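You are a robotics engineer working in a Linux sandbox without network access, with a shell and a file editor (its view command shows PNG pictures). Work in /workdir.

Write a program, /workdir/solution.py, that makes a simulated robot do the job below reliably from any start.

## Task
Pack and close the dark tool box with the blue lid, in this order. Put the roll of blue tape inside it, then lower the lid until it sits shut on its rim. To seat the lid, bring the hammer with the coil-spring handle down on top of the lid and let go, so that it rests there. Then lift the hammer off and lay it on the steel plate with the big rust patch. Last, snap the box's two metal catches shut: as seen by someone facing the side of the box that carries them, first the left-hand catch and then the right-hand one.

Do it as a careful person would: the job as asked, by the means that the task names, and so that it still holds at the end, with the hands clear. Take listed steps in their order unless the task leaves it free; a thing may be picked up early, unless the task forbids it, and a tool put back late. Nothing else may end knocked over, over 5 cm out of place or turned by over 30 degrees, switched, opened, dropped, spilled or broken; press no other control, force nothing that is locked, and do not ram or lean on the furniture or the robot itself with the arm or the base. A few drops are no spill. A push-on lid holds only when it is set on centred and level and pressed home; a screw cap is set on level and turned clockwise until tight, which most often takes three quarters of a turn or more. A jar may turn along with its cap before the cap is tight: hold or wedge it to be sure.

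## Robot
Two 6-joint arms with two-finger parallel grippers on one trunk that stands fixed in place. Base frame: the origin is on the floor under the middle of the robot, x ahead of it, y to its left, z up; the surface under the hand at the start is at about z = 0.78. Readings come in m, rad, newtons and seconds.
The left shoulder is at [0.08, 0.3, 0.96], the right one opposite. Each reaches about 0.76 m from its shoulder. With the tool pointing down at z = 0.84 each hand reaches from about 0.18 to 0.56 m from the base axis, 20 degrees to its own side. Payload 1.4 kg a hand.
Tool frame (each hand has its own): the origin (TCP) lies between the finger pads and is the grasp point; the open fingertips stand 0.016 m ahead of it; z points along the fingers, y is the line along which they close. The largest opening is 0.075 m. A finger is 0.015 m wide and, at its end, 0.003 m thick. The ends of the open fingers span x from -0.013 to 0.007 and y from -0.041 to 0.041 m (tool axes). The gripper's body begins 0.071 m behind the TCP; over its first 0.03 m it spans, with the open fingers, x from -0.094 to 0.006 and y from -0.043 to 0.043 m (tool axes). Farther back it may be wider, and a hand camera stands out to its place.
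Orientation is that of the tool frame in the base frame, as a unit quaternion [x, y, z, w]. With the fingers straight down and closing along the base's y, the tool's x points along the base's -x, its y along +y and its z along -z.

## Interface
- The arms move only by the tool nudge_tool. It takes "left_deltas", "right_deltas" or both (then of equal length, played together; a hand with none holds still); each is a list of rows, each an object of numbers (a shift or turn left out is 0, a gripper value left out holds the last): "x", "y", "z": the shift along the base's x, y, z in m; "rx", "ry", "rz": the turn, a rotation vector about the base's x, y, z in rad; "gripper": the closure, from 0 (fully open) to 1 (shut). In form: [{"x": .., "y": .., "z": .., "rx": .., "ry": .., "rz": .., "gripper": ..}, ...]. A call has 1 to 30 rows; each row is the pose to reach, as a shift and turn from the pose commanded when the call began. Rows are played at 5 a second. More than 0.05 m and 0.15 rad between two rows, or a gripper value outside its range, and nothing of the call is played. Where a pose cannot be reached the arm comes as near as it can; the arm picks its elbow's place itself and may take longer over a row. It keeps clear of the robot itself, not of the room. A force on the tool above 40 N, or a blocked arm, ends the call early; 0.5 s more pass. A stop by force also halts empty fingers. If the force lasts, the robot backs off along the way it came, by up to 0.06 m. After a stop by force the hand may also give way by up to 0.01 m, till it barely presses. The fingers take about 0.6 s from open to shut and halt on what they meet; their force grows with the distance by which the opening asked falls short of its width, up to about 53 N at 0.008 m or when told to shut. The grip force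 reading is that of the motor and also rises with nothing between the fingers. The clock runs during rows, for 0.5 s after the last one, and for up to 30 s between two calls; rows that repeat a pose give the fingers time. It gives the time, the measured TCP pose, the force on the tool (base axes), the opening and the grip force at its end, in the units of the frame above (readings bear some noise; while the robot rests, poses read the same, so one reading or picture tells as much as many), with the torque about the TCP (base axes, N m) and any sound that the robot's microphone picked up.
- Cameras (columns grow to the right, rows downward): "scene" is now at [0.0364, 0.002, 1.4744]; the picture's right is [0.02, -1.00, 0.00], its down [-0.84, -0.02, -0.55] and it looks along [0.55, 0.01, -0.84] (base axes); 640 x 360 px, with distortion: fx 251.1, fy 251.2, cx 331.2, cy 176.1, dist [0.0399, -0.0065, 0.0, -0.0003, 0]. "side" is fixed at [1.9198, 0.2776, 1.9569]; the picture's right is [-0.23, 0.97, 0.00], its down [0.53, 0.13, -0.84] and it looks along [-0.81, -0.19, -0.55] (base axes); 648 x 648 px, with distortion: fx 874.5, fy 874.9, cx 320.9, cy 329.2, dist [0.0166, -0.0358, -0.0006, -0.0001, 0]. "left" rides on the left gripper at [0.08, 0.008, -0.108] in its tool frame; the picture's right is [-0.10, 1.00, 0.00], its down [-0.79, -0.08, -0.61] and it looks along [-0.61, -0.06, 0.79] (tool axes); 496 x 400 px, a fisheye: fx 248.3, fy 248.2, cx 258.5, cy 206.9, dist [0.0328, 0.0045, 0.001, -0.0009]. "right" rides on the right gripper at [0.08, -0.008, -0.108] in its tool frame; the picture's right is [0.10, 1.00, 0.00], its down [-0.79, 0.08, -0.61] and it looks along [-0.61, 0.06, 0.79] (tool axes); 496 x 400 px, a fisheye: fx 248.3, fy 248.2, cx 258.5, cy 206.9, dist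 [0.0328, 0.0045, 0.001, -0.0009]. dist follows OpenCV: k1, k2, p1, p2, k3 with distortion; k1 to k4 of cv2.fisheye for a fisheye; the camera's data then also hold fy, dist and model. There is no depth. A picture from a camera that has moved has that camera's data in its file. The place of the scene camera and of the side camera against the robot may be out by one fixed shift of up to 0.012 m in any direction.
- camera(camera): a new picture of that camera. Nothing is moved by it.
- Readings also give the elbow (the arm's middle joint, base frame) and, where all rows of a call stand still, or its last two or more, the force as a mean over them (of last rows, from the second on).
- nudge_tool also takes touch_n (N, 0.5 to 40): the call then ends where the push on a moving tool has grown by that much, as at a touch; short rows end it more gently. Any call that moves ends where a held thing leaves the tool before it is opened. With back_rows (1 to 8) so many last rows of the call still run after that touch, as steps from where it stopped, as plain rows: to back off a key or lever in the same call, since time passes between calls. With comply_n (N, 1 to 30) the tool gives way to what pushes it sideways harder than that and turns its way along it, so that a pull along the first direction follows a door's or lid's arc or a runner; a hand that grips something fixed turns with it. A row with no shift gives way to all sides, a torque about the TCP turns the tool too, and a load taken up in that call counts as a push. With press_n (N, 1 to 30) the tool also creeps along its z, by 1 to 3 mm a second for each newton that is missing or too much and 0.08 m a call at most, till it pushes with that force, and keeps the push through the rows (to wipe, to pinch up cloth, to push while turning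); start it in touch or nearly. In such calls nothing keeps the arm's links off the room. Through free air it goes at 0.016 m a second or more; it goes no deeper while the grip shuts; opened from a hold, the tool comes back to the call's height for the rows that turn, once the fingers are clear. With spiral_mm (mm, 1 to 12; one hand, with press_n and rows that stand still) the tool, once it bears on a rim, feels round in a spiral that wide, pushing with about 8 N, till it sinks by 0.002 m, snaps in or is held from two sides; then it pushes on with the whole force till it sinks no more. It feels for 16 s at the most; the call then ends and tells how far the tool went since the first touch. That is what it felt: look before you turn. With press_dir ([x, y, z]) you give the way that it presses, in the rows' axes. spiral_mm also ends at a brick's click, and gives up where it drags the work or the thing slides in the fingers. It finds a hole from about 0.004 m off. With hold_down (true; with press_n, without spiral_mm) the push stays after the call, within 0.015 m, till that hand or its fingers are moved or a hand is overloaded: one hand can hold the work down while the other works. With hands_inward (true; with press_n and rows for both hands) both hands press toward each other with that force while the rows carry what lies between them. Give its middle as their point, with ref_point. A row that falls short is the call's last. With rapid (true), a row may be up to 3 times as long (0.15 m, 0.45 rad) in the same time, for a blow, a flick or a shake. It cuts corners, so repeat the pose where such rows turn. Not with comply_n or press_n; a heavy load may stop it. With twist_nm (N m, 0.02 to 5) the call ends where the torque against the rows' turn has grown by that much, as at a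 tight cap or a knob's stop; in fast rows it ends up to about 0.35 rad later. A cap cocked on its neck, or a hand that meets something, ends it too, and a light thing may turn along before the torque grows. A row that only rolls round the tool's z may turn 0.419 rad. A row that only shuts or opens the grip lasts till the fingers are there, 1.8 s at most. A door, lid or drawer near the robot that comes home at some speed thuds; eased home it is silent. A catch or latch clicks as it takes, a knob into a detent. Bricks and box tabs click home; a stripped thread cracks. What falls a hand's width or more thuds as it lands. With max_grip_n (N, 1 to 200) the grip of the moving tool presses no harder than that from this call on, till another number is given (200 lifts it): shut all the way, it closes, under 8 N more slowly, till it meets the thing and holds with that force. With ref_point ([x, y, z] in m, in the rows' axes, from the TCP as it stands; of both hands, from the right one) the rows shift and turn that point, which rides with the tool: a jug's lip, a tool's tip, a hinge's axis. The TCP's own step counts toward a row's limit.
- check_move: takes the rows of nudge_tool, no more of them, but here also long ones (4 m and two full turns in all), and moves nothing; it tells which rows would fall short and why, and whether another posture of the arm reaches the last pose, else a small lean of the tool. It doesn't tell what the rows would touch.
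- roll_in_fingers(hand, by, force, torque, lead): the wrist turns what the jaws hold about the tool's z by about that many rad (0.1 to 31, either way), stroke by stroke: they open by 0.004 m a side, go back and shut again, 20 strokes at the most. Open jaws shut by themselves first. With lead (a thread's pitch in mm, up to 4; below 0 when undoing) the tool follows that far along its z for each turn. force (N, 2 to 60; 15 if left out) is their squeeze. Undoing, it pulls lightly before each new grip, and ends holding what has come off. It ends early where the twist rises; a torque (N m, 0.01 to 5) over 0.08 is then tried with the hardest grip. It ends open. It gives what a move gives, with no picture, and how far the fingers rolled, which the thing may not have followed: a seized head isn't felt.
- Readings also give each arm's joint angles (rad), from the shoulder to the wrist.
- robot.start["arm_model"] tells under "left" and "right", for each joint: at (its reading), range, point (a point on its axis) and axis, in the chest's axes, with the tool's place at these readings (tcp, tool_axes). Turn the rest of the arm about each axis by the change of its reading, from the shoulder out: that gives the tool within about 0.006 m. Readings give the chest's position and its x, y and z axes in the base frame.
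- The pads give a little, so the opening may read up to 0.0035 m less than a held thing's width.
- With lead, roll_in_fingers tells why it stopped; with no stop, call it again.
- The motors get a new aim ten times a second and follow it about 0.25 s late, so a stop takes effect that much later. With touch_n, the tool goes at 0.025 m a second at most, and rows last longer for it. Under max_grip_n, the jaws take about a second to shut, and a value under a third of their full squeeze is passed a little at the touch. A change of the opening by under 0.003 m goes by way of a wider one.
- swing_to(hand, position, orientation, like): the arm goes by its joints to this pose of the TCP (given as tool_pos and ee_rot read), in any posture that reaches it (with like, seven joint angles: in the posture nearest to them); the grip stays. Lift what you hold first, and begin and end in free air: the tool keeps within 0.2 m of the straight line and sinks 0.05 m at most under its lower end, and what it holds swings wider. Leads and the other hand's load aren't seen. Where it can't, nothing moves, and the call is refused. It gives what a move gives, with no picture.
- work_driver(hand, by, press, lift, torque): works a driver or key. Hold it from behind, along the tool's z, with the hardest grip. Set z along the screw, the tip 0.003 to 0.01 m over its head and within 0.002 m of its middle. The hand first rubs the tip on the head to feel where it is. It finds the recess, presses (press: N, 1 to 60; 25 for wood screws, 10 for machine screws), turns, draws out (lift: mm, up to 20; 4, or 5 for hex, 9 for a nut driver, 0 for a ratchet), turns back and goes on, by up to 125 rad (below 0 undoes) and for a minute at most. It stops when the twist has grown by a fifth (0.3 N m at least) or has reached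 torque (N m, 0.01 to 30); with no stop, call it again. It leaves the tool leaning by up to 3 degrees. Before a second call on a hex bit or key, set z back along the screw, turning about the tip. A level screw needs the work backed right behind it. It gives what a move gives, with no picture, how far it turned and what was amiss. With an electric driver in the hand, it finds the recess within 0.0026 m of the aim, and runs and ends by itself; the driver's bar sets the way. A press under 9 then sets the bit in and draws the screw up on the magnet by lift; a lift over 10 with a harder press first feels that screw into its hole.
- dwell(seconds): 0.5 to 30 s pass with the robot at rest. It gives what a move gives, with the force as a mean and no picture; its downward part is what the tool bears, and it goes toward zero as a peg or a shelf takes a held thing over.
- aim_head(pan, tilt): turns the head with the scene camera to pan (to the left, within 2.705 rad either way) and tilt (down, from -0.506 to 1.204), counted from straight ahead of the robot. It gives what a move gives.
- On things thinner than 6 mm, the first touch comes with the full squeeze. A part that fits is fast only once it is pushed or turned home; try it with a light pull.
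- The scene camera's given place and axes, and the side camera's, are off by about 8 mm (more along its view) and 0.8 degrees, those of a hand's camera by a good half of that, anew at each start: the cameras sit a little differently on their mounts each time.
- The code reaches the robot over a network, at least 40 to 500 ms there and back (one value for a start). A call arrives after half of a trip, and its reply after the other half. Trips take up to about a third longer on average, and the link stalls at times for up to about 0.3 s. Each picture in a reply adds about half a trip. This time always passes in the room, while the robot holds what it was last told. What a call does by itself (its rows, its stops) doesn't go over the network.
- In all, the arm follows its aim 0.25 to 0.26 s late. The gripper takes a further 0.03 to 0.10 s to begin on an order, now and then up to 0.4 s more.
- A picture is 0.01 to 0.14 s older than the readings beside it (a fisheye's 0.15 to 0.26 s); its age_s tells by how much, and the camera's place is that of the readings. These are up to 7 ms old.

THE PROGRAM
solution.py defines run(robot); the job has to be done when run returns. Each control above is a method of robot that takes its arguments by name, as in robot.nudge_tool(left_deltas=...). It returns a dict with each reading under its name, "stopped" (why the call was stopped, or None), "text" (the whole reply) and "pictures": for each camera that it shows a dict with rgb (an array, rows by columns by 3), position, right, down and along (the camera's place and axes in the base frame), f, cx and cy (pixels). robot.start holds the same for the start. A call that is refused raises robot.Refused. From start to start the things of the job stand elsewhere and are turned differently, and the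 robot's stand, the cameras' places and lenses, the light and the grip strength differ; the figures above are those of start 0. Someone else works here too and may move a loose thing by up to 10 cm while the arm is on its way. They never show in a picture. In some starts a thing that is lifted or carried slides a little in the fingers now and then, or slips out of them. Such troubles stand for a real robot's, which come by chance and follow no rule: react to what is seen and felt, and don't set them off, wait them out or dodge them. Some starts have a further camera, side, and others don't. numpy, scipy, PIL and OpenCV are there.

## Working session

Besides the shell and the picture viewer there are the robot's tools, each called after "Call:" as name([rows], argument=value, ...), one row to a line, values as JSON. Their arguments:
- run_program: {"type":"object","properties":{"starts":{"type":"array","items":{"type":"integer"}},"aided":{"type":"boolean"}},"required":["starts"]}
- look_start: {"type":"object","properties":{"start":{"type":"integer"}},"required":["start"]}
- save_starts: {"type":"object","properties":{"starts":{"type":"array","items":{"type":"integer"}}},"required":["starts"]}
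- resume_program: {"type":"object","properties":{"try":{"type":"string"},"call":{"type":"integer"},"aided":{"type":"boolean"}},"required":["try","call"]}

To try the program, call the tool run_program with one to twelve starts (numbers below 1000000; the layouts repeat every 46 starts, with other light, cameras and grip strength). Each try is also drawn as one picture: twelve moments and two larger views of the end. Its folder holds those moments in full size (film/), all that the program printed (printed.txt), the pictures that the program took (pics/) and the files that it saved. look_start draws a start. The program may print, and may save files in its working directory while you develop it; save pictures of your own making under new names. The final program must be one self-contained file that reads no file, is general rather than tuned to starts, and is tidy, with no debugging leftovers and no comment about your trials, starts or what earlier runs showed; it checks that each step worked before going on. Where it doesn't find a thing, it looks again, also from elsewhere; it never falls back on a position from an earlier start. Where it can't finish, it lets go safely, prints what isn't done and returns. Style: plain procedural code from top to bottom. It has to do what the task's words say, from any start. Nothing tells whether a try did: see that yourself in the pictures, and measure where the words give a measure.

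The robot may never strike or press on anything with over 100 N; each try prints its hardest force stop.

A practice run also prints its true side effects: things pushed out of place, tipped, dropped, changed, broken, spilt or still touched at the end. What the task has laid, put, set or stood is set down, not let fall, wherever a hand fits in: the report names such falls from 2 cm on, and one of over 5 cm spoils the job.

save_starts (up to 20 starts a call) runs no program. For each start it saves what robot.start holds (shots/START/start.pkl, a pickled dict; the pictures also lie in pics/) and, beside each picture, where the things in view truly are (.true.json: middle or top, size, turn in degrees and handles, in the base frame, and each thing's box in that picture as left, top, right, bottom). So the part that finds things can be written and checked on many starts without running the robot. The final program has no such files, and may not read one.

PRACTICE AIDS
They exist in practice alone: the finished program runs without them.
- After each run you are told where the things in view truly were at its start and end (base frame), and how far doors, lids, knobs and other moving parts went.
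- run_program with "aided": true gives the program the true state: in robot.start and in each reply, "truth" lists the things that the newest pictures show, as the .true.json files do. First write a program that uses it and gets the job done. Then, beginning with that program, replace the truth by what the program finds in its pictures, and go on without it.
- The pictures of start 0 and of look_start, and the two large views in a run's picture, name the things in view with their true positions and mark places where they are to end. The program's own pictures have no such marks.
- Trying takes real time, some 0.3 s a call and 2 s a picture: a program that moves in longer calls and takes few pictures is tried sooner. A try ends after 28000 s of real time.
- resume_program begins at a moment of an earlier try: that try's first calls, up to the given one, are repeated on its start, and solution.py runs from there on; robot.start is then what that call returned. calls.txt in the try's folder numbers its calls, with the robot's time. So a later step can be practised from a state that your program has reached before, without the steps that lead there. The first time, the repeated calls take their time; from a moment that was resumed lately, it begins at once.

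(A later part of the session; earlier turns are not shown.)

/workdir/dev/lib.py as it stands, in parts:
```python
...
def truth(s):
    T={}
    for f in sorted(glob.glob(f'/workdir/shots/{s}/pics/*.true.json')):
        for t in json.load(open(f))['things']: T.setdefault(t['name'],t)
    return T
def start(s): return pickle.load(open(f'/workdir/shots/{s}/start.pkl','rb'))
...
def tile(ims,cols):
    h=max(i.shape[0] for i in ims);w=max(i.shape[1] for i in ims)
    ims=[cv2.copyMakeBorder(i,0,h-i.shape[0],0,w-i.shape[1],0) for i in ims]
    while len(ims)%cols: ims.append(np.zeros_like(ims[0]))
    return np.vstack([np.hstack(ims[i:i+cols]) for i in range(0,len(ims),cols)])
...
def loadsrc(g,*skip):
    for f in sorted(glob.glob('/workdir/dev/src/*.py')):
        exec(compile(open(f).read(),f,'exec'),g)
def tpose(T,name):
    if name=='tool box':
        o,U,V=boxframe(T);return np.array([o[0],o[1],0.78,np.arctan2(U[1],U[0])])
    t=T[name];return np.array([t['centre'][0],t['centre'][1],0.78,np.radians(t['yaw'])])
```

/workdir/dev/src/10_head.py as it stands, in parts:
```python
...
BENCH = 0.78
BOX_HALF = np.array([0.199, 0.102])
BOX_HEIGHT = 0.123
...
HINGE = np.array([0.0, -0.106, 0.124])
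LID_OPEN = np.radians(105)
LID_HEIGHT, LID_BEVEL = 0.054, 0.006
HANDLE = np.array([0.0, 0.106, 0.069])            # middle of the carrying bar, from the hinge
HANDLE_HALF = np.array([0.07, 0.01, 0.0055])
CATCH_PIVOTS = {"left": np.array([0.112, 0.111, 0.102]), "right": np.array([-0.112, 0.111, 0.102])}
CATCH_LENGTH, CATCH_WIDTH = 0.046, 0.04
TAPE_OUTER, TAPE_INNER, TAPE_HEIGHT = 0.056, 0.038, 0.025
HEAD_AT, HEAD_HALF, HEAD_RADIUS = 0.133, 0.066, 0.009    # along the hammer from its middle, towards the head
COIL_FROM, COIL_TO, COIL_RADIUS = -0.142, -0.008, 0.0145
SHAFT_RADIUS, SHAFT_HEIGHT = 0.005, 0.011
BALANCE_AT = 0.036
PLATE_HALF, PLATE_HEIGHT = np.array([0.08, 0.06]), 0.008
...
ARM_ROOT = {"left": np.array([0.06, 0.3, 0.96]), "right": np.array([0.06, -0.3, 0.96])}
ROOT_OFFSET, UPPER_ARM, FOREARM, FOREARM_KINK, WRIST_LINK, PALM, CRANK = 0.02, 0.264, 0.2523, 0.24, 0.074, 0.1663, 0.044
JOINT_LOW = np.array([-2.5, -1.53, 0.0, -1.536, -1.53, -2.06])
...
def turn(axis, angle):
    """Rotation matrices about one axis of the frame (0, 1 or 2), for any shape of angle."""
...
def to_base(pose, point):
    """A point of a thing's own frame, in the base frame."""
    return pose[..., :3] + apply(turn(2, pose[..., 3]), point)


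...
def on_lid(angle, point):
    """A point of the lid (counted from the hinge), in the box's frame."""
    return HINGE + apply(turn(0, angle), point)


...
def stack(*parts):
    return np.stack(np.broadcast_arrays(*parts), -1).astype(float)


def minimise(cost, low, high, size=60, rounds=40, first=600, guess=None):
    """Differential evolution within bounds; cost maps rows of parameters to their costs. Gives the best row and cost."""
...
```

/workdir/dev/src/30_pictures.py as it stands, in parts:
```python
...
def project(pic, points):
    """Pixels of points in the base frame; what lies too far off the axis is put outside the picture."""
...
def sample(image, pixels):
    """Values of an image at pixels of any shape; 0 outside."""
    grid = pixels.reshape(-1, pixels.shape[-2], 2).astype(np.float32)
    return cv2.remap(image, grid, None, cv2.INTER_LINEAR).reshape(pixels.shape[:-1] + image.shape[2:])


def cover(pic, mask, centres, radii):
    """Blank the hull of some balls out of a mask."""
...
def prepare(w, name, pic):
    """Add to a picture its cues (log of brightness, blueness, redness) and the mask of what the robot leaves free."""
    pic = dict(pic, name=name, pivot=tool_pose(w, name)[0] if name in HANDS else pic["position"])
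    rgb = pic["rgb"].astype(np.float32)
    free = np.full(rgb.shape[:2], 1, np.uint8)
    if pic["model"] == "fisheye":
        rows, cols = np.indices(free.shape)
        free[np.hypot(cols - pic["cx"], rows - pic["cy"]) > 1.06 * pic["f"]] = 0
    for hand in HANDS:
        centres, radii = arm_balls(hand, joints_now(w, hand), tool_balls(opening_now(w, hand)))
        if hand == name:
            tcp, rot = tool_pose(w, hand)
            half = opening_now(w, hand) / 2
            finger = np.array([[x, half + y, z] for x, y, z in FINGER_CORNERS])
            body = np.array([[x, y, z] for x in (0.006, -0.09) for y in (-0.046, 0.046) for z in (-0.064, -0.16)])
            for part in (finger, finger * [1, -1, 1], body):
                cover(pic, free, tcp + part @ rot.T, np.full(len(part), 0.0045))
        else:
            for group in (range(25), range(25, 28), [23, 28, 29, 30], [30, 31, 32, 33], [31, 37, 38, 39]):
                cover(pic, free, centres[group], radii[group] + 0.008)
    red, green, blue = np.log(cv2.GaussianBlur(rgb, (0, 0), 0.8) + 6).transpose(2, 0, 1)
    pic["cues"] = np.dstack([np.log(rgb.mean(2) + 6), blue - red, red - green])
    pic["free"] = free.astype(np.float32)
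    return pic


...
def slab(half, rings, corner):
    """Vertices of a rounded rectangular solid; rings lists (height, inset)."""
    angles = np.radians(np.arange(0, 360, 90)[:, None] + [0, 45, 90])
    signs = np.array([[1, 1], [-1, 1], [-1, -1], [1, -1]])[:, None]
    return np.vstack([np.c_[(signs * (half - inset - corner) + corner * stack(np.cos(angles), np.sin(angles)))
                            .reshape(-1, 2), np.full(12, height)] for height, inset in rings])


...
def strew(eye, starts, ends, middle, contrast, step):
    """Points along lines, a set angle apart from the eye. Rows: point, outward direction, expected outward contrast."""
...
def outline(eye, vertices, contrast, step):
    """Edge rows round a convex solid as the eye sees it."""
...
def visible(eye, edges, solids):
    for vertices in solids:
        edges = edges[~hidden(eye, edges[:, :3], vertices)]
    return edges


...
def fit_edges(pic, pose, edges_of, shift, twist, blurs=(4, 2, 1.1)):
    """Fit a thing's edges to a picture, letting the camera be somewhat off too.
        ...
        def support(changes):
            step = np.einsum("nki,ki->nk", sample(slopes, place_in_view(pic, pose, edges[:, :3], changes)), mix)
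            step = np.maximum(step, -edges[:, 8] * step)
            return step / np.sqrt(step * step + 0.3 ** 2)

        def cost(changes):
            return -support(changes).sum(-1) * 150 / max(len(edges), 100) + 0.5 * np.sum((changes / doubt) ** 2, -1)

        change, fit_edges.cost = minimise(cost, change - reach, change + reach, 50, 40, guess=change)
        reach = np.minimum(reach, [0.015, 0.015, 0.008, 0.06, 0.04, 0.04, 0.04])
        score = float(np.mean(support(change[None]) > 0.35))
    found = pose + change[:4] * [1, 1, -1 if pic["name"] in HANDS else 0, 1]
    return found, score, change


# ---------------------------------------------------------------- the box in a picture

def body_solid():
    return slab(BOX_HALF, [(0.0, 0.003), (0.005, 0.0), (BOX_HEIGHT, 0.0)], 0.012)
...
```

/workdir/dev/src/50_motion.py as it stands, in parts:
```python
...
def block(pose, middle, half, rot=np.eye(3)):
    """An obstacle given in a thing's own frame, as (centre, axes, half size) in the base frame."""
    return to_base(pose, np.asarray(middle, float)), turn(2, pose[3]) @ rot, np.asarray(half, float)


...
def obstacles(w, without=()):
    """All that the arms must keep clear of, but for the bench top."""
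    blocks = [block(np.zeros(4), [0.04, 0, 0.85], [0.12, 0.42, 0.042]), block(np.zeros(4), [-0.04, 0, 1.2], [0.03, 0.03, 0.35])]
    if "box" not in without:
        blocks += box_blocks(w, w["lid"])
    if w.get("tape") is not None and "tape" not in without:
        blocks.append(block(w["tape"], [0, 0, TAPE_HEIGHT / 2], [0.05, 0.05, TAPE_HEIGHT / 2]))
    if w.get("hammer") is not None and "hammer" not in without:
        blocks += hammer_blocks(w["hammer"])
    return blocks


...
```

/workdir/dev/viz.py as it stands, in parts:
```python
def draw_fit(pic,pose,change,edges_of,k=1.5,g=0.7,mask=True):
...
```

View /workdir/dev/m0.png

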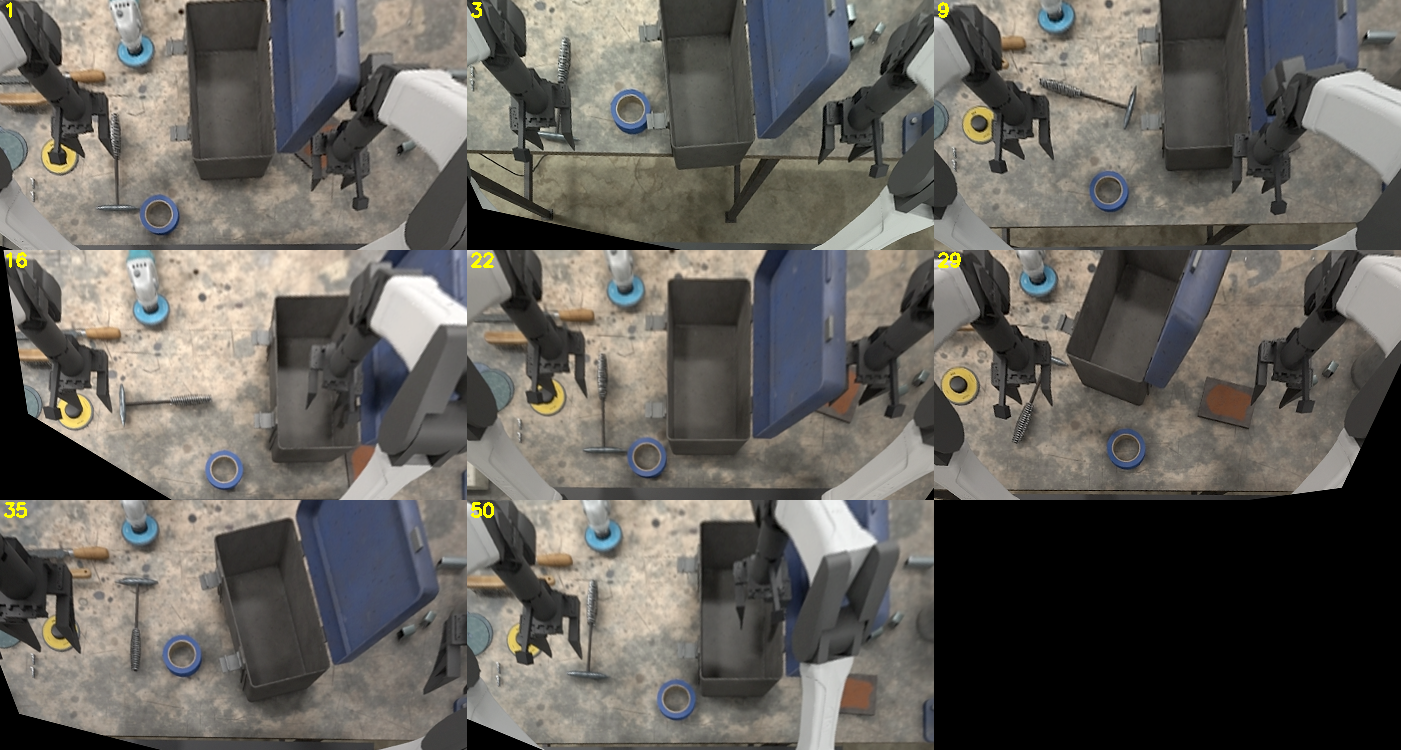

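```bash
cd /workdir; python3 - <<'E'
import re
p='dev/src/30_pictures.py';s=open(p).read()
s=s.replace("change, fit_edges.cost = minimise(cost, change - reach, change + reach, 50, 40, guess=change)","change = minimise(cost, change - reach, change + reach, 50, 40, guess=change)[0]")
i=s.index("\n\n# ---------------------------------------------------------------- the box in a picture")
open(p,'w').write(s[:i]+"\n")
E
cat > dev/src/35_things.py <<'E'

def from_above(pic, pose, radius, pitch):
    """The cues and the free mask in a level plane round a pose. Columns run along its x, rows along its y."""
    ticks = np.arange(-radius, radius, pitch)
    points = to_base(pose, stack(ticks[None], ticks[:, None], 0))
    pixels = project(pic, points)
    return sample(pic["cues"], pixels), sample(pic["free"], pixels), points


def scan(pic, middle, radius, yaws, maps_of, judge, pitch=0.003):
    """Try each place within a radius of a point, and each yaw, for a flat thing. Gives the best pose and its rating.

    maps_of turns cues seen from above into maps. judge rates all places at once from the means of these maps over
    rectangles of the thing's own frame; a mean is NaN where too little of its rectangle is seen.
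    """
    span = radius + 0.15
    cues, free, points = from_above(pic, np.r_[middle, 0], span, pitch)
    layers = np.dstack([maps_of(cues, free, pitch) * free[..., None], free]).astype(np.float32)
    size, rim = len(free), round(0.15 / pitch)
    offsets = (np.arange(rim, size - rim) - span / pitch) * pitch
    inside = np.hypot(offsets[None], offsets[:, None]) <= radius
    best = (None, -1.0)
    for yaw in yaws:
        spin = cv2.getRotationMatrix2D((span / pitch, span / pitch), np.degrees(yaw), 1)
        sums = cv2.integral(cv2.warpAffine(layers, spin, (size, size)), sdepth=cv2.CV_32F).transpose(2, 0, 1)

        def mean(index, *rectangle):
            left, right, low, high = (np.round(np.array(rectangle) / pitch + 0.5).astype(int) + rim)
            count = len(offsets)

            def total(table):
                band = table[high:high + count] - table[low:low + count]
                return band[:, right:right + count] - band[:, left:left + count]

            seen = total(sums[-1])
            return total(sums[index]) / np.where(seen > 0.4 * (right - left) * (high - low), seen, np.nan)

        rating = np.where(inside, np.nan_to_num(judge(mean), nan=-1), -1)
        row, column = np.unravel_index(rating.argmax(), rating.shape)
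        if rating[row, column] > best[1]:
            best = (np.r_[to_base(np.r_[middle, yaw], stack(offsets[column], offsets[row], 0)), yaw], rating[row, column])
    return best


def against_surroundings(cues, free, pitch):
    """The cues less their median over some 7 cm."""
    filled = np.where(free[..., None] > 0.5, cues, np.median(cues[free > 0.5], 0) if free.max() > 0.5 else 0)
    coded = np.clip((filled - [2, -2, -2]) * 60, 0, 255).astype(np.uint8)
    return (coded.astype(np.float32) - cv2.medianBlur(coded, 2 * round(0.035 / pitch) + 1)) / 60


def vote(value, scale):
    """From -1 to 1, and 0 where nothing is seen."""
    return np.nan_to_num(np.clip(value / scale, -1, 1))


# ---------------------------------------------------------------- the box in a picture

def body_solid():
    return slab(BOX_HALF, [(0.0, 0.003), (0.005, 0.0), (BOX_HEIGHT, 0.0)], 0.012)


def lid_solid(angle):
    rings = [(0.0, 0.0), (LID_HEIGHT - LID_BEVEL, 0.0), (LID_HEIGHT, LID_BEVEL)]
    return on_lid(angle, slab(BOX_HALF, rings, 0.012) + [0, -HINGE[1], 0])


def bar_solid(angle):
    return on_lid(angle, BAR + slab(BAR_HALF, [(-0.0045, 0.004), (0.0, 0.0), (0.0045, 0.004)], 0.002))


def catch_solid(side, raised):
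    flap = slab(np.array([CATCH_WIDTH, CATCH_LENGTH]) / 2, [(-0.006, 0), (-0.001, 0)], 0.001) + [0, CATCH_LENGTH / 2, 0]
    return CATCH_PIVOTS[side] + flap @ turn(0, raised).T


def box_edges(eye, step, lid):
    """The box's edges: its dark body against brighter things, its blue lid against less blue ones, the grey bar."""
    body, top = body_solid(), lid_solid(lid)
    bar = outline(eye, bar_solid(lid), [0, 1, 0], step / 2)
    parts = [visible(eye, outline(eye, body, [1, 0, 0.5], step), [top]),
             visible(eye, outline(eye, top, [0, -1, -1], step), [body]),
             visible(eye, outline(eye, top, [0.7, 0, 1], 2 * step), [body]),
             visible(eye, bar[np.abs(bar[:, 0]) < BAR_HALF[0] - 0.008], [body, top])]
    if lid < 0.1:
        ring = top[:12]
        seam = strew(eye, ring, np.roll(ring, 1, 0), top.mean(0), [0, -1, -1], step)
        parts.append(visible(eye, seam, [top, body - [0, 0, 0.002]]))
    return np.vstack(parts)


def fit_box(pic, pose, lid, shift=0.02, twist=0.04):
    return fit_edges(pic, pose, lambda eye, step: box_edges(eye, step, lid), shift, twist)


def bench_colour(pic):
    cues, free, _ = from_above(pic, np.array([0.55, 0, BENCH, 0]), 0.4, 0.01)
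    seen = cues[free > 0.5] if free.max() > 0.5 else cues[0]
    return np.median(seen[seen[:, 0] >= np.percentile(seen[:, 0], 60)], 0)


def spot_box(pic, lids):
    """The pose of the box and the angle of its lid (within a range) whose outlines hold the most of dark and of blue."""
    bright, blue, _ = (cv2.resize(pic["cues"], None, fx=0.25, fy=0.25, interpolation=cv2.INTER_AREA) - bench_colour(pic)).transpose(2, 0, 1)
    free = cv2.resize(pic["free"], None, fx=0.25, fy=0.25, interpolation=cv2.INTER_AREA)
    like_lid = np.tanh((blue - 0.17) / 0.07) * free
    like_body = np.minimum(np.tanh((-bright - 0.5) / 0.15), np.tanh((0.2 - np.abs(blue - 0.06)) / 0.07)) * free
    worth = np.stack([0 * free, 0.6 * like_body, like_lid]).reshape(3, -1)
    cells, body, top = np.arange(free.size), body_solid()[12:], lid_solid(0.0) - HINGE

    def cost(rows):
        poses = stack(rows[:, 0], rows[:, 1], BENCH, rows[:, 2])[:, None]
        solids = [to_base(poses, body - [0, 0, 0]), to_base(poses, on_lid(rows[:, 3:], top))]
        costs = []
        for shapes in zip(*((project(pic, solid) * 4 - 6).astype(np.int32) for solid in solids)):
            labels = np.zeros(free.shape, np.uint8)
            for label, shape in enumerate(shapes, 1):
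                cv2.fillConvexPoly(labels, cv2.convexHull(shape), label, shift=4)
            costs.append(-worth[labels.ravel(), cells].sum())
        return np.array(costs)

    x, y, yaw, lid = minimise(cost, [0.3, -0.5, -0.7, lids[0]], [0.85, 0.3, 0.7, lids[1]], 40, 35)[0]
    return np.array([x, y, BENCH, yaw]), lid


# ---------------------------------------------------------------- tape, hammer and plate in a picture

def ring(radius, height, count=24):
    angle = np.linspace(0, 2 * np.pi, count, endpoint=False)
    return stack(radius * np.cos(angle), radius * np.sin(angle), height)


def tape_edges(eye, step):
    """The blue roll against the bench, and its blue top against its cardboard core."""
    core = ring(TAPE_CORE, TAPE_HEIGHT)
    return np.vstack([outline(eye, np.vstack([ring(TAPE_OUTER, 0), ring(TAPE_OUTER, TAPE_HEIGHT)]), [0, -1, 0], step),
                      strew(eye, core, np.roll(core, 1, 0), core.mean(0), [0, 1, 0], step)])


def spot_tape(pic, middle, radius):
    """The roll: a blue ring round a middle that isn't blue, with little blue around."""
    def maps_of(cues, free, pitch):
        return cues[..., 1:2]

    def judge(mean):
        hole, votes = mean(0, -0.02, 0.02, -0.02, 0.02), []
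        for x, y, _ in ring(1, 0, 12):
            def spot(at):
                return mean(0, at * x - 0.004, at * x + 0.004, at * y - 0.004, at * y + 0.004)
            blue = spot(0.049)
            votes.append(vote(np.minimum(blue - spot(0.029), blue - hole), 0.5) + vote(blue - spot(0.078), 0.5))
        return np.mean(votes, 0) / 2

    pose, rating = scan(pic, middle + TAPE_HEIGHT * Z, radius, [0.0], maps_of, judge)
    return (None if pose is None else pose - [0, 0, TAPE_HEIGHT, 0]), rating


def hammer_solids():
    """Shaft, coil and head."""
    def rod(stations, radii):
        return np.vstack([ring(radius, at, 10)[:, [2, 0, 1]] for at, radius in zip(stations, radii)])

    def lying(points):
        return points + (SHAFT_HEIGHT + (BALANCE_AT - points[:, :1]) * HAMMER_SLOPE) * Z

    head = rod(np.array([-1, -0.55, 0.55, 1]) * HEAD_HALF, np.array([0.25, 1, 1, 0.25]) * HEAD_RADIUS)[:, [1, 0, 2]]
    return (lying(rod([COIL_TO, HEAD_AT], [SHAFT_RADIUS] * 2)),
            lying(rod([COIL_FROM, COIL_FROM + 0.04, COIL_TO - 0.04, COIL_TO], np.array([0.7, 1, 1, 0.7]) * COIL_RADIUS)),
            lying(head + HEAD_AT * X))


def hammer_edges(eye, step):
    shaft, coil, head = hammer_solids()
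    sides = outline(eye, shaft, [1, 0, 1], step / 2)
    return np.vstack([visible(eye, sides[np.abs(sides[:, 3]) < 0.5], [coil, head]),
                      outline(eye, coil, [1, 0, 0], step), visible(eye, outline(eye, head, [1, -1, 1], step), [shaft])])


def spot_hammer(pic, middle, radius, yaws):
    """The hammer: a thin dark shaft, a thicker coil in line with it at one end, and a head across the other."""
    def maps_of(cues, free, pitch):
        apart = against_surroundings(cues, free, pitch)
        return np.dstack([-apart[..., 0], np.minimum(np.abs(apart[..., 0]) + 2 * np.abs(apart[..., 1]), 0.7)])

    def judge(mean):
        def stripe(index, start, end, half, gap):
            sides = np.fmax(mean(index, start, end, gap, gap + 0.008), mean(index, start, end, -gap - 0.008, -gap))
            return mean(index, start, end, -half, half) - sides

        shaft = sum(vote(stripe(0, at, at + 0.036, 0.004, 0.01), 0.4) for at in (0.002, 0.04, 0.078)) / 3
        coil = sum(vote(stripe(1, at, at + 0.04, 0.012, 0.02), 0.25) for at in (-0.135, -0.095, -0.055)) / 3
        head = sum(vote(mean(1, 0.126, 0.14, at, at + 0.036)
                        - np.fmax(mean(1, 0.1, 0.112, at, at + 0.036), mean(1, 0.146, 0.149, at, at + 0.036)), 0.25)
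                   for at in (-0.05, 0.014)) / 2
        return (shaft + coil + head + np.minimum(np.minimum(shaft, coil), head)) / 4

    pose, rating = scan(pic, middle + SHAFT_HEIGHT * Z, radius, yaws, maps_of, judge)
    return (None if pose is None else pose - [0, 0, SHAFT_HEIGHT, 0]), rating


def plate_edges(eye, step):
    return outline(eye, slab(PLATE_HALF, [(0, 0), (PLATE_HEIGHT, 0)], 0.002), [1.5, 0, 0], step)


def spot_plate(pic, middle, radius):
    """The plate: a broad red-brown patch within a grey border."""
    def maps_of(cues, free, pitch):
        return np.dstack([cues[..., 2] - 0.5 * cues[..., 1], cues[..., 0]])

    def judge(mean):
        long, wide = PLATE_HALF
        borders = [(long - 0.012, long - 0.002, -wide, wide), (0.002 - long, 0.012 - long, -wide, wide),
                   (-long, long, wide - 0.01, wide - 0.002), (-long, long, 0.002 - wide, 0.01 - wide)]
        beyond = [(long + 0.003, long + 0.015, -wide, wide), (-long - 0.015, -long - 0.003, -wide, wide),
                  (-long, long, wide + 0.003, wide + 0.015), (-long, long, -wide - 0.015, -wide - 0.003)]
        rust = [mean(0, x, x + 0.045, y, y + 0.03) for x in (-0.045, 0) for y in (-0.03, 0)]
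        patch = np.mean([vote(part - mean(0, *border), 0.5) for part in rust for border in borders], 0)
        rim = np.mean([vote(mean(1, *outer) - mean(1, *inner), 0.5) for inner, outer in zip(borders, beyond)], 0)
        return 0.7 * patch + 0.3 * rim

    pose, rating = scan(pic, middle + PLATE_HEIGHT * Z, radius, np.radians(np.arange(0, 180, 7.5)), maps_of, judge, 0.004)
    return (None if pose is None else pose - [0, 0, PLATE_HEIGHT, 0]), rating
E
python3 - <<'E'
p='/workdir/dev/src/10_head.py';s=open(p).read()
s=s.replace("HANDLE = np.array([0.0, 0.106, 0.069])            # middle of the carrying bar, from the hinge\nHANDLE_HALF = np.array([0.07, 0.01, 0.0055])","BAR = np.array([0.0, 0.106, 0.069])               # middle of the lid's carrying bar, from the hinge\nBAR_HALF = np.array([0.07, 0.011])")
s=s.replace("TAPE_OUTER, TAPE_INNER, TAPE_HEIGHT = 0.056, 0.038, 0.025","TAPE_OUTER, TAPE_CORE, TAPE_INNER, TAPE_HEIGHT = 0.056, 0.041, 0.038, 0.025")
s=s.replace("SHAFT_RADIUS, SHAFT_HEIGHT = 0.005, 0.011","SHAFT_RADIUS, SHAFT_HEIGHT, HAMMER_SLOPE = 0.005, 0.012, 0.03")
open(p,'w').write(s)
E
sed -i 's/HANDLE/BAR/g' dev/src/50_motion.py dev/src/60_plans.py
cat > dev/t_find.py <<'E'
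import sys,time; sys.path.insert(0,'/workdir/dev')
from lib import *
loadsrc(globals());exec(open('/workdir/dev/viz.py').read())
np.set_printoptions(precision=0,suppress=True,linewidth=160)
K=np.array([1000,1000,1000,57.3])
def d(a,b,per=2*np.pi):
    e=a-b;e[3]=(e[3]+per/2)%per-per/2;return (e*K)[[0,1,3]]
for s in eval(sys.argv[1]):
    st=start(s);T=truth(s);w={'reading':st};pic=prepare(w,'scene',st['pictures']['scene']);t=[time.time()]
    b,lid=spot_box(pic,(0,LID_OPEN));tb=tpose(T,'tool box');b2,sc,_=fit_box(pic,b,LID_OPEN,0.015,0.05);t.append(time.time())
    tp,r1=spot_tape(pic,np.array([0.5,0,BENCH]),0.55);t.append(time.time())
    h,r2=spot_hammer(pic,np.array([0.5,0.2,BENCH]),0.42,np.radians(np.arange(0,360,4)));t.append(time.time())
    p,r3=spot_plate(pic,np.array([0.5,-0.3,BENCH]),0.45);t.append(time.time())
    print(s,'box',d(b,tb),round(np.degrees(lid)),d(b2,tb),'%.2f'%sc,'|tape',d(tp,tpose(T,'masking tape'))[:2],'%.2f'%r1,'|ham',d(h,tpose(T,'chipping hammer')),'%.2f'%r2,'|plate',d(p,tpose(T,'rusty base plate'),np.pi),'%.2f'%r3,np.diff(t)*10 if s<2 else '')
E
python3 dev/t_find.py "range(46)"
```

```text
0 box [-14.  -8.   0.] 104 [-18.  -3.   0.] 0.93 |tape [-16.   2.] 1.00 |ham [-8.  4. -1.] 0.97 |plate [233. 196.  82.] 0.34 [13.  2. 35.  9.]
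1 box [-21.   6.  -0.] 102 [-7. 10.  0.] 0.94 |tape [-10.   5.] 1.00 |ham [-16.   6.  -4.] 0.74 |plate [355. 207.  34.] 0.34 [12.  2. 33.  8.]
2 box [-14.   6.  -1.] 99 [12. 11.  0.] 0.93 |tape [-4.  2.] 1.00 |ham [-15.  -3.  -1.] 0.76 |plate [ 70.  42. -66.] 0.42 
3 box [ 7.  7. -1.] 105 [-2.  4. -0.] 0.94 |tape [ 8. 21.] 1.00 |ham [-170. -165.   91.] 0.61 |plate [248. 177. -23.] 0.33 
4 box [-23.   8.   1.] 103 [21.  7. -1.] 0.94 |tape [9. 6.] 1.00 |ham [ 7. 13.  1.] 1.00 |plate [123. 249. -49.] 0.27 
5 box [-6. -3.  1.] 104 [-5.  1. -0.] 0.92 |tape [-4.  3.] 1.00 |ham [-8.  4.  2.] 0.83 |plate [312. 121.  82.] 0.32 
6 box [-18.  16.   0.] 101 [-1. 17.  0.] 0.92 |tape [-12.  10.] 1.00 |ham [-298.  -27.  -92.] 0.80 |plate [-44.   3. -42.] 0.67 
7 box [-39.   4.  -0.] 97 [-5.  8. -1.] 0.92 |tape [-26.   1.] 1.00 |ham [-146.   59. -104.] 0.55 |plate [-27.  13.  -3.] 0.86 
8 box [-7.  1. -1.] 100 [23.  2. -0.] 0.95 |tape [11. -3.] 0.96 |ham [-418.    3. -174.] 0.69 |plate [-22.  44. -18.] 0.57 
9 box [-15. -15.   1.] 100 [-13.  -7.   0.] 0.88 |tape [-14.  -9.] 1.00 |ham [-18.  -2.   2.] 1.00 |plate [372.  93.  67.] 0.35 
10 box [  6. -14.  -1.] 102 [ 22. -12.  -0.] 0.94 |tape [ 15. -15.] 1.00 |ham [ 14. -17.  -2.] 0.99 |plate [ -5.  25. -19.] 0.43 
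11 box [10. -0.  0.] 104 [ 1.  4. -0.] 0.94 |tape [3. 5.] 1.00 |ham [-315.   37. -177.] 0.80 |plate [-58.  36.  71.] 0.35 
12 box [ 9. -3. -1.] 103 [ 9.  0. -0.] 0.94 |tape [9. 3.] 1.00 |ham [10. -4.  0.] 0.74 |plate [ 0.  3. -1.] 0.87 
13 box [ 5. -6. -2.] 101 [16. -5. -1.] 0.94 |tape [11. -4.] 1.00 |ham [ 27. -60.  -3.] 0.78 |plate [-1.  7. -5.] 0.86 
14 box [-13. -20.  -1.] 100 [ 13. -21.   0.] 0.91 |tape [ -3. -29.] 1.00 |ham [-12. -23.   0.] 0.99 |plate [-35. -38.  12.] 0.61 
15 box [-12.  -8.  -1.] 101 [ 0. -7. -1.] 0.94 |tape [ 0. -5.] 1.00 |ham [-133.  -93.   79.] 0.59 |plate [-18.   5.  -5.] 0.90 
16 box [-184.   42.   -3.] 67 [-138.   21.   -1.] 0.56 |tape [-25.  11.] 1.00 |ham [-26.   8.  -1.] 1.00 |plate [ 62.  78. -21.] 0.29 
17 box [-234.   12.   13.] 66 [-230.   19.   10.] 0.21 |tape [15. -7.] 1.00 |ham [-0.  2.  1.] 1.00 |plate [ 21. -44.  51.] 0.49 
18 box [ -9. -10.   1.] 105 [-1. -9. -1.] 0.91 |tape [ 6. -9.] 1.00 |ham [17. -8.  0.] 1.00 |plate [-158.   57.   81.] 0.26 
19 box [ 39. -24.  -0.] 103 [ 23. -15.   0.] 0.94 |tape [ 20. -19.] 1.00 |ham [ 20. -23.  -1.] 0.83 |plate [-254.  458.   13.] 0.30 
20 box [-1. -0. -1.] 102 [5. 1. 0.] 0.93 |tape [-1. -2.] 1.00 |ham [-8. -2. -2.] 0.87 |plate [-46. -17. -40.] 0.54 
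21 box [-203.  -50.   15.] 105 [-212.  -60.   18.] 0.31 |tape [ 4. -9.] 1.00 |ham [-4. -6.  0.] 0.99 |plate [-192.  464.   74.] 0.29 
22 box [  9. -16.  -1.] 104 [ 11. -13.  -1.] 0.93 |tape [ 11. -11.] 1.00 |ham [11. -6.  0.] 0.91 |plate [444. 232.  72.] 0.34 
23 box [-18. -15.  -0.] 101 [-5. -9.  0.] 0.90 |tape [-12. -13.] 1.00 |ham [-18.  -5.   0.] 1.00 |plate [-11.  -9.   1.] 0.91 
24 box [-51. -17.  -1.] 97 [  7. -19.  -1.] 0.84 |tape [ -7. -23.] 1.00 |ham [-12. -20.   0.] 1.00 |plate [ 63. 104. -32.] 0.27 
25 box [-11.   2.  -1.] 101 [14.  5. -1.] 0.92 |tape [ 4. -5.] 1.00 |ham [-240.  -26.  -74.] 0.65 |plate [-10.   5.  32.] 0.69 
26 box [-5. -7. -3.] 99 [17. -6. -1.] 0.92 |tape [  0. -12.] 1.00 |ham [ -8. -17.   0.] 0.67 |plate [-4.  6.  2.] 0.88 
27 box [-31.   4.   1.] 102 [5. 4. 0.] 0.94 |tape [-13.  -5.] 1.00 |ham [-24.  -4.  -1.] 0.96 |plate [-52. -25. -16.] 0.42 
28 box [-3.  7.  1.] 104 [-9. 14.  1.] 0.93 |tape [-8. 17.] 1.00 |ham [-270.  -90.   87.] 0.80 |plate [-8. 12. -3.] 0.87 
29 box [-3. -3. -1.] 104 [-7. -4. -0.] 0.88 |tape [-4. -4.] 1.00 |ham [-277.  -89.  108.] 0.83 |plate [-13.   2.  -2.] 0.92 
30 box [-13.   3.   1.] 101 [2. 5. 0.] 0.93 |tape [-5. -1.] 1.00 |ham [ -6. -84. 174.] 0.52 |plate [487. 191. -39.] 0.31 
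31 box [  8. -36.  -1.] 100 [  9. -29.  -1.] 0.93 |tape [  8. -34.] 1.00 |ham [  6. -26.   0.] 0.99 |plate [11. 40. 71.] 0.38 
32 box [-31.  28.  -1.] 97 [10. 23.  1.] 0.91 |tape [-17.  14.] 1.00 |ham [-42.  11.   1.] 0.61 |plate [-88. -81. -74.] 0.35 
33 box [  6. -22.  -0.] 103 [ -3. -14.  -1.] 0.93 |tape [ -0. -12.] 1.00 |ham [-4. -1.  2.] 0.99 |plate [ 8. 11. 13.] 0.29 
34 box [-18. -14.  -0.] 103 [  3. -14.  -2.] 0.89 |tape [  2. -15.] 1.00 |ham [  1. -28.   1.] 0.72 |plate [-58. -24.  65.] 0.44 
35 box [-13.  -2.  -2.] 103 [ 9. -0. -1.] 0.93 |tape [ 4. -2.] 1.00 |ham [ 3. -4.  0.] 1.00 |plate [244. 177. -86.] 0.34 
36 box [  3. -16.   0.] 100 [-8. -5.  0.] 0.91 |tape [-1. -6.] 1.00 |ham [ 3. -1.  0.] 0.75 |plate [480. 154. -14.] 0.34 
37 box [-28.  -3.  -1.] 100 [-1. -3. -1.] 0.95 |tape [-10.  -6.] 1.00 |ham [-13.  -5.   0.] 1.00 |plate [-61.  -9.  41.] 0.45 
38 box [  4. -13.  -1.] 102 [11. -8.  0.] 0.90 |tape [ -0. -14.] 0.96 |ham [-223.   43.   10.] 0.56 |plate [ 33.  46. -84.] 0.43 
39 box [-14.  10.   1.] 102 [-1. 11.  1.] 0.96 |tape [-12.   6.] 1.00 |ham [-11.   7.  -4.] 0.67 |plate [-5. 13. -1.] 0.90 
40 box [-19.  -1.  -0.] 100 [ 2.  4. -0.] 0.93 |tape [ 3. -4.] 1.00 |ham [ 2. -2.  2.] 1.00 |plate [  6. -31.   6.] 0.34 
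41 box [14. -4. -0.] 100 [35. -2. -0.] 0.93 |tape [ 13. -11.] 1.00 |ham [  1. -11.   2.] 0.76 |plate [12.  3.  1.] 0.93 
42 box [ 11. -14.  -1.] 102 [  7. -10.   0.] 0.93 |tape [  4. -14.] 1.00 |ham [  0. -53.   0.] 0.64 |plate [-26. -28. -14.] 0.65 
43 box [-21.  -7.  -0.] 100 [ 9. -4.  0.] 0.93 |tape [ 3. -9.] 1.00 |ham [-8. -8. -2.] 0.71 |plate [-274.  524.  -53.] 0.31 
44 box [-3.  7. -1.] 99 [26.  7.  0.] 0.93 |tape [10.  4.] 1.00 |ham [-4.  1. -3.] 0.71 |plate [-275.  329.  -18.] 0.36 
45 box [-3.  0. -1.] 103 [-0.  0. -1.] 0.90 |tape [ 3. 13.] 1.00 |ham [-286.  -94.  -92.] 0.56 |plate [-23.   9.  45.] 0.75 
```

```bash
cd /workdir; python3 - <<'E'
p='/workdir/dev/src/30_pictures.py';s=open(p).read()
s=s.replace("""    red, green, blue =""","""    if name == "scene":
        cover(pic, free, STAND + STAND_HALF * np.array(list(itertools.product((-1, 1), repeat=3))), np.full(8, 0.015))
    red, green, blue =""")
open(p,'w').write(s)
p='/workdir/dev/src/10_head.py';s=open(p).read()
s=s.replace("ROOT_OFFSET, UPPER","STAND, STAND_HALF = np.array([0.04, 0, 0.85]), np.array([0.12, 0.42, 0.042])\nROOT_OFFSET, UPPER")
open(p,'w').write(s)
p='/workdir/dev/src/50_motion.py';s=open(p).read()
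s=s.replace("block(np.zeros(4), [0.04, 0, 0.85], [0.12, 0.42, 0.042])","block(np.zeros(4), STAND, STAND_HALF)")
open(p,'w').write(s)
E
cat >> dev/viz.py <<'E'
def draw_pose(pic,pose,edges_of,k=1.0,im=None):
    return draw_fit(pic,pose,np.zeros(7),edges_of,k)
E
cat > dev/t_h.py <<'E'
import sys,time; sys.path.insert(0,'/workdir/dev')
from lib import *
loadsrc(globals());exec(open('/workdir/dev/viz.py').read())
ims=[]
for s in (6,8,28,29,16,17,21,13):
    st=start(s);T=truth(s);w={'reading':st};pic=prepare(w,'scene',st['pictures']['scene'])
    if s in (16,17,21):
        b,lid=spot_box(pic,(1.6,LID_OPEN));b2,sc,ch=fit_box(pic,b,LID_OPEN,0.015,0.05);ims.append(label(draw_fit(pic,b,ch,lambda e,s:box_edges(e,s,LID_OPEN),1),'%d %.2f'%(s,sc)));continue
    h,r2=spot_hammer(pic,np.array([0.5,0.2,BENCH]),0.42,np.radians(np.arange(0,360,4)))
    ims.append(label(draw_pose(pic,h,hammer_edges),'%d %.2f'%(s,r2)))
cv2.imwrite('dev/m0.png',tile(ims,3))
E
python3 dev/t_h.py
```

```text
(no output)
```

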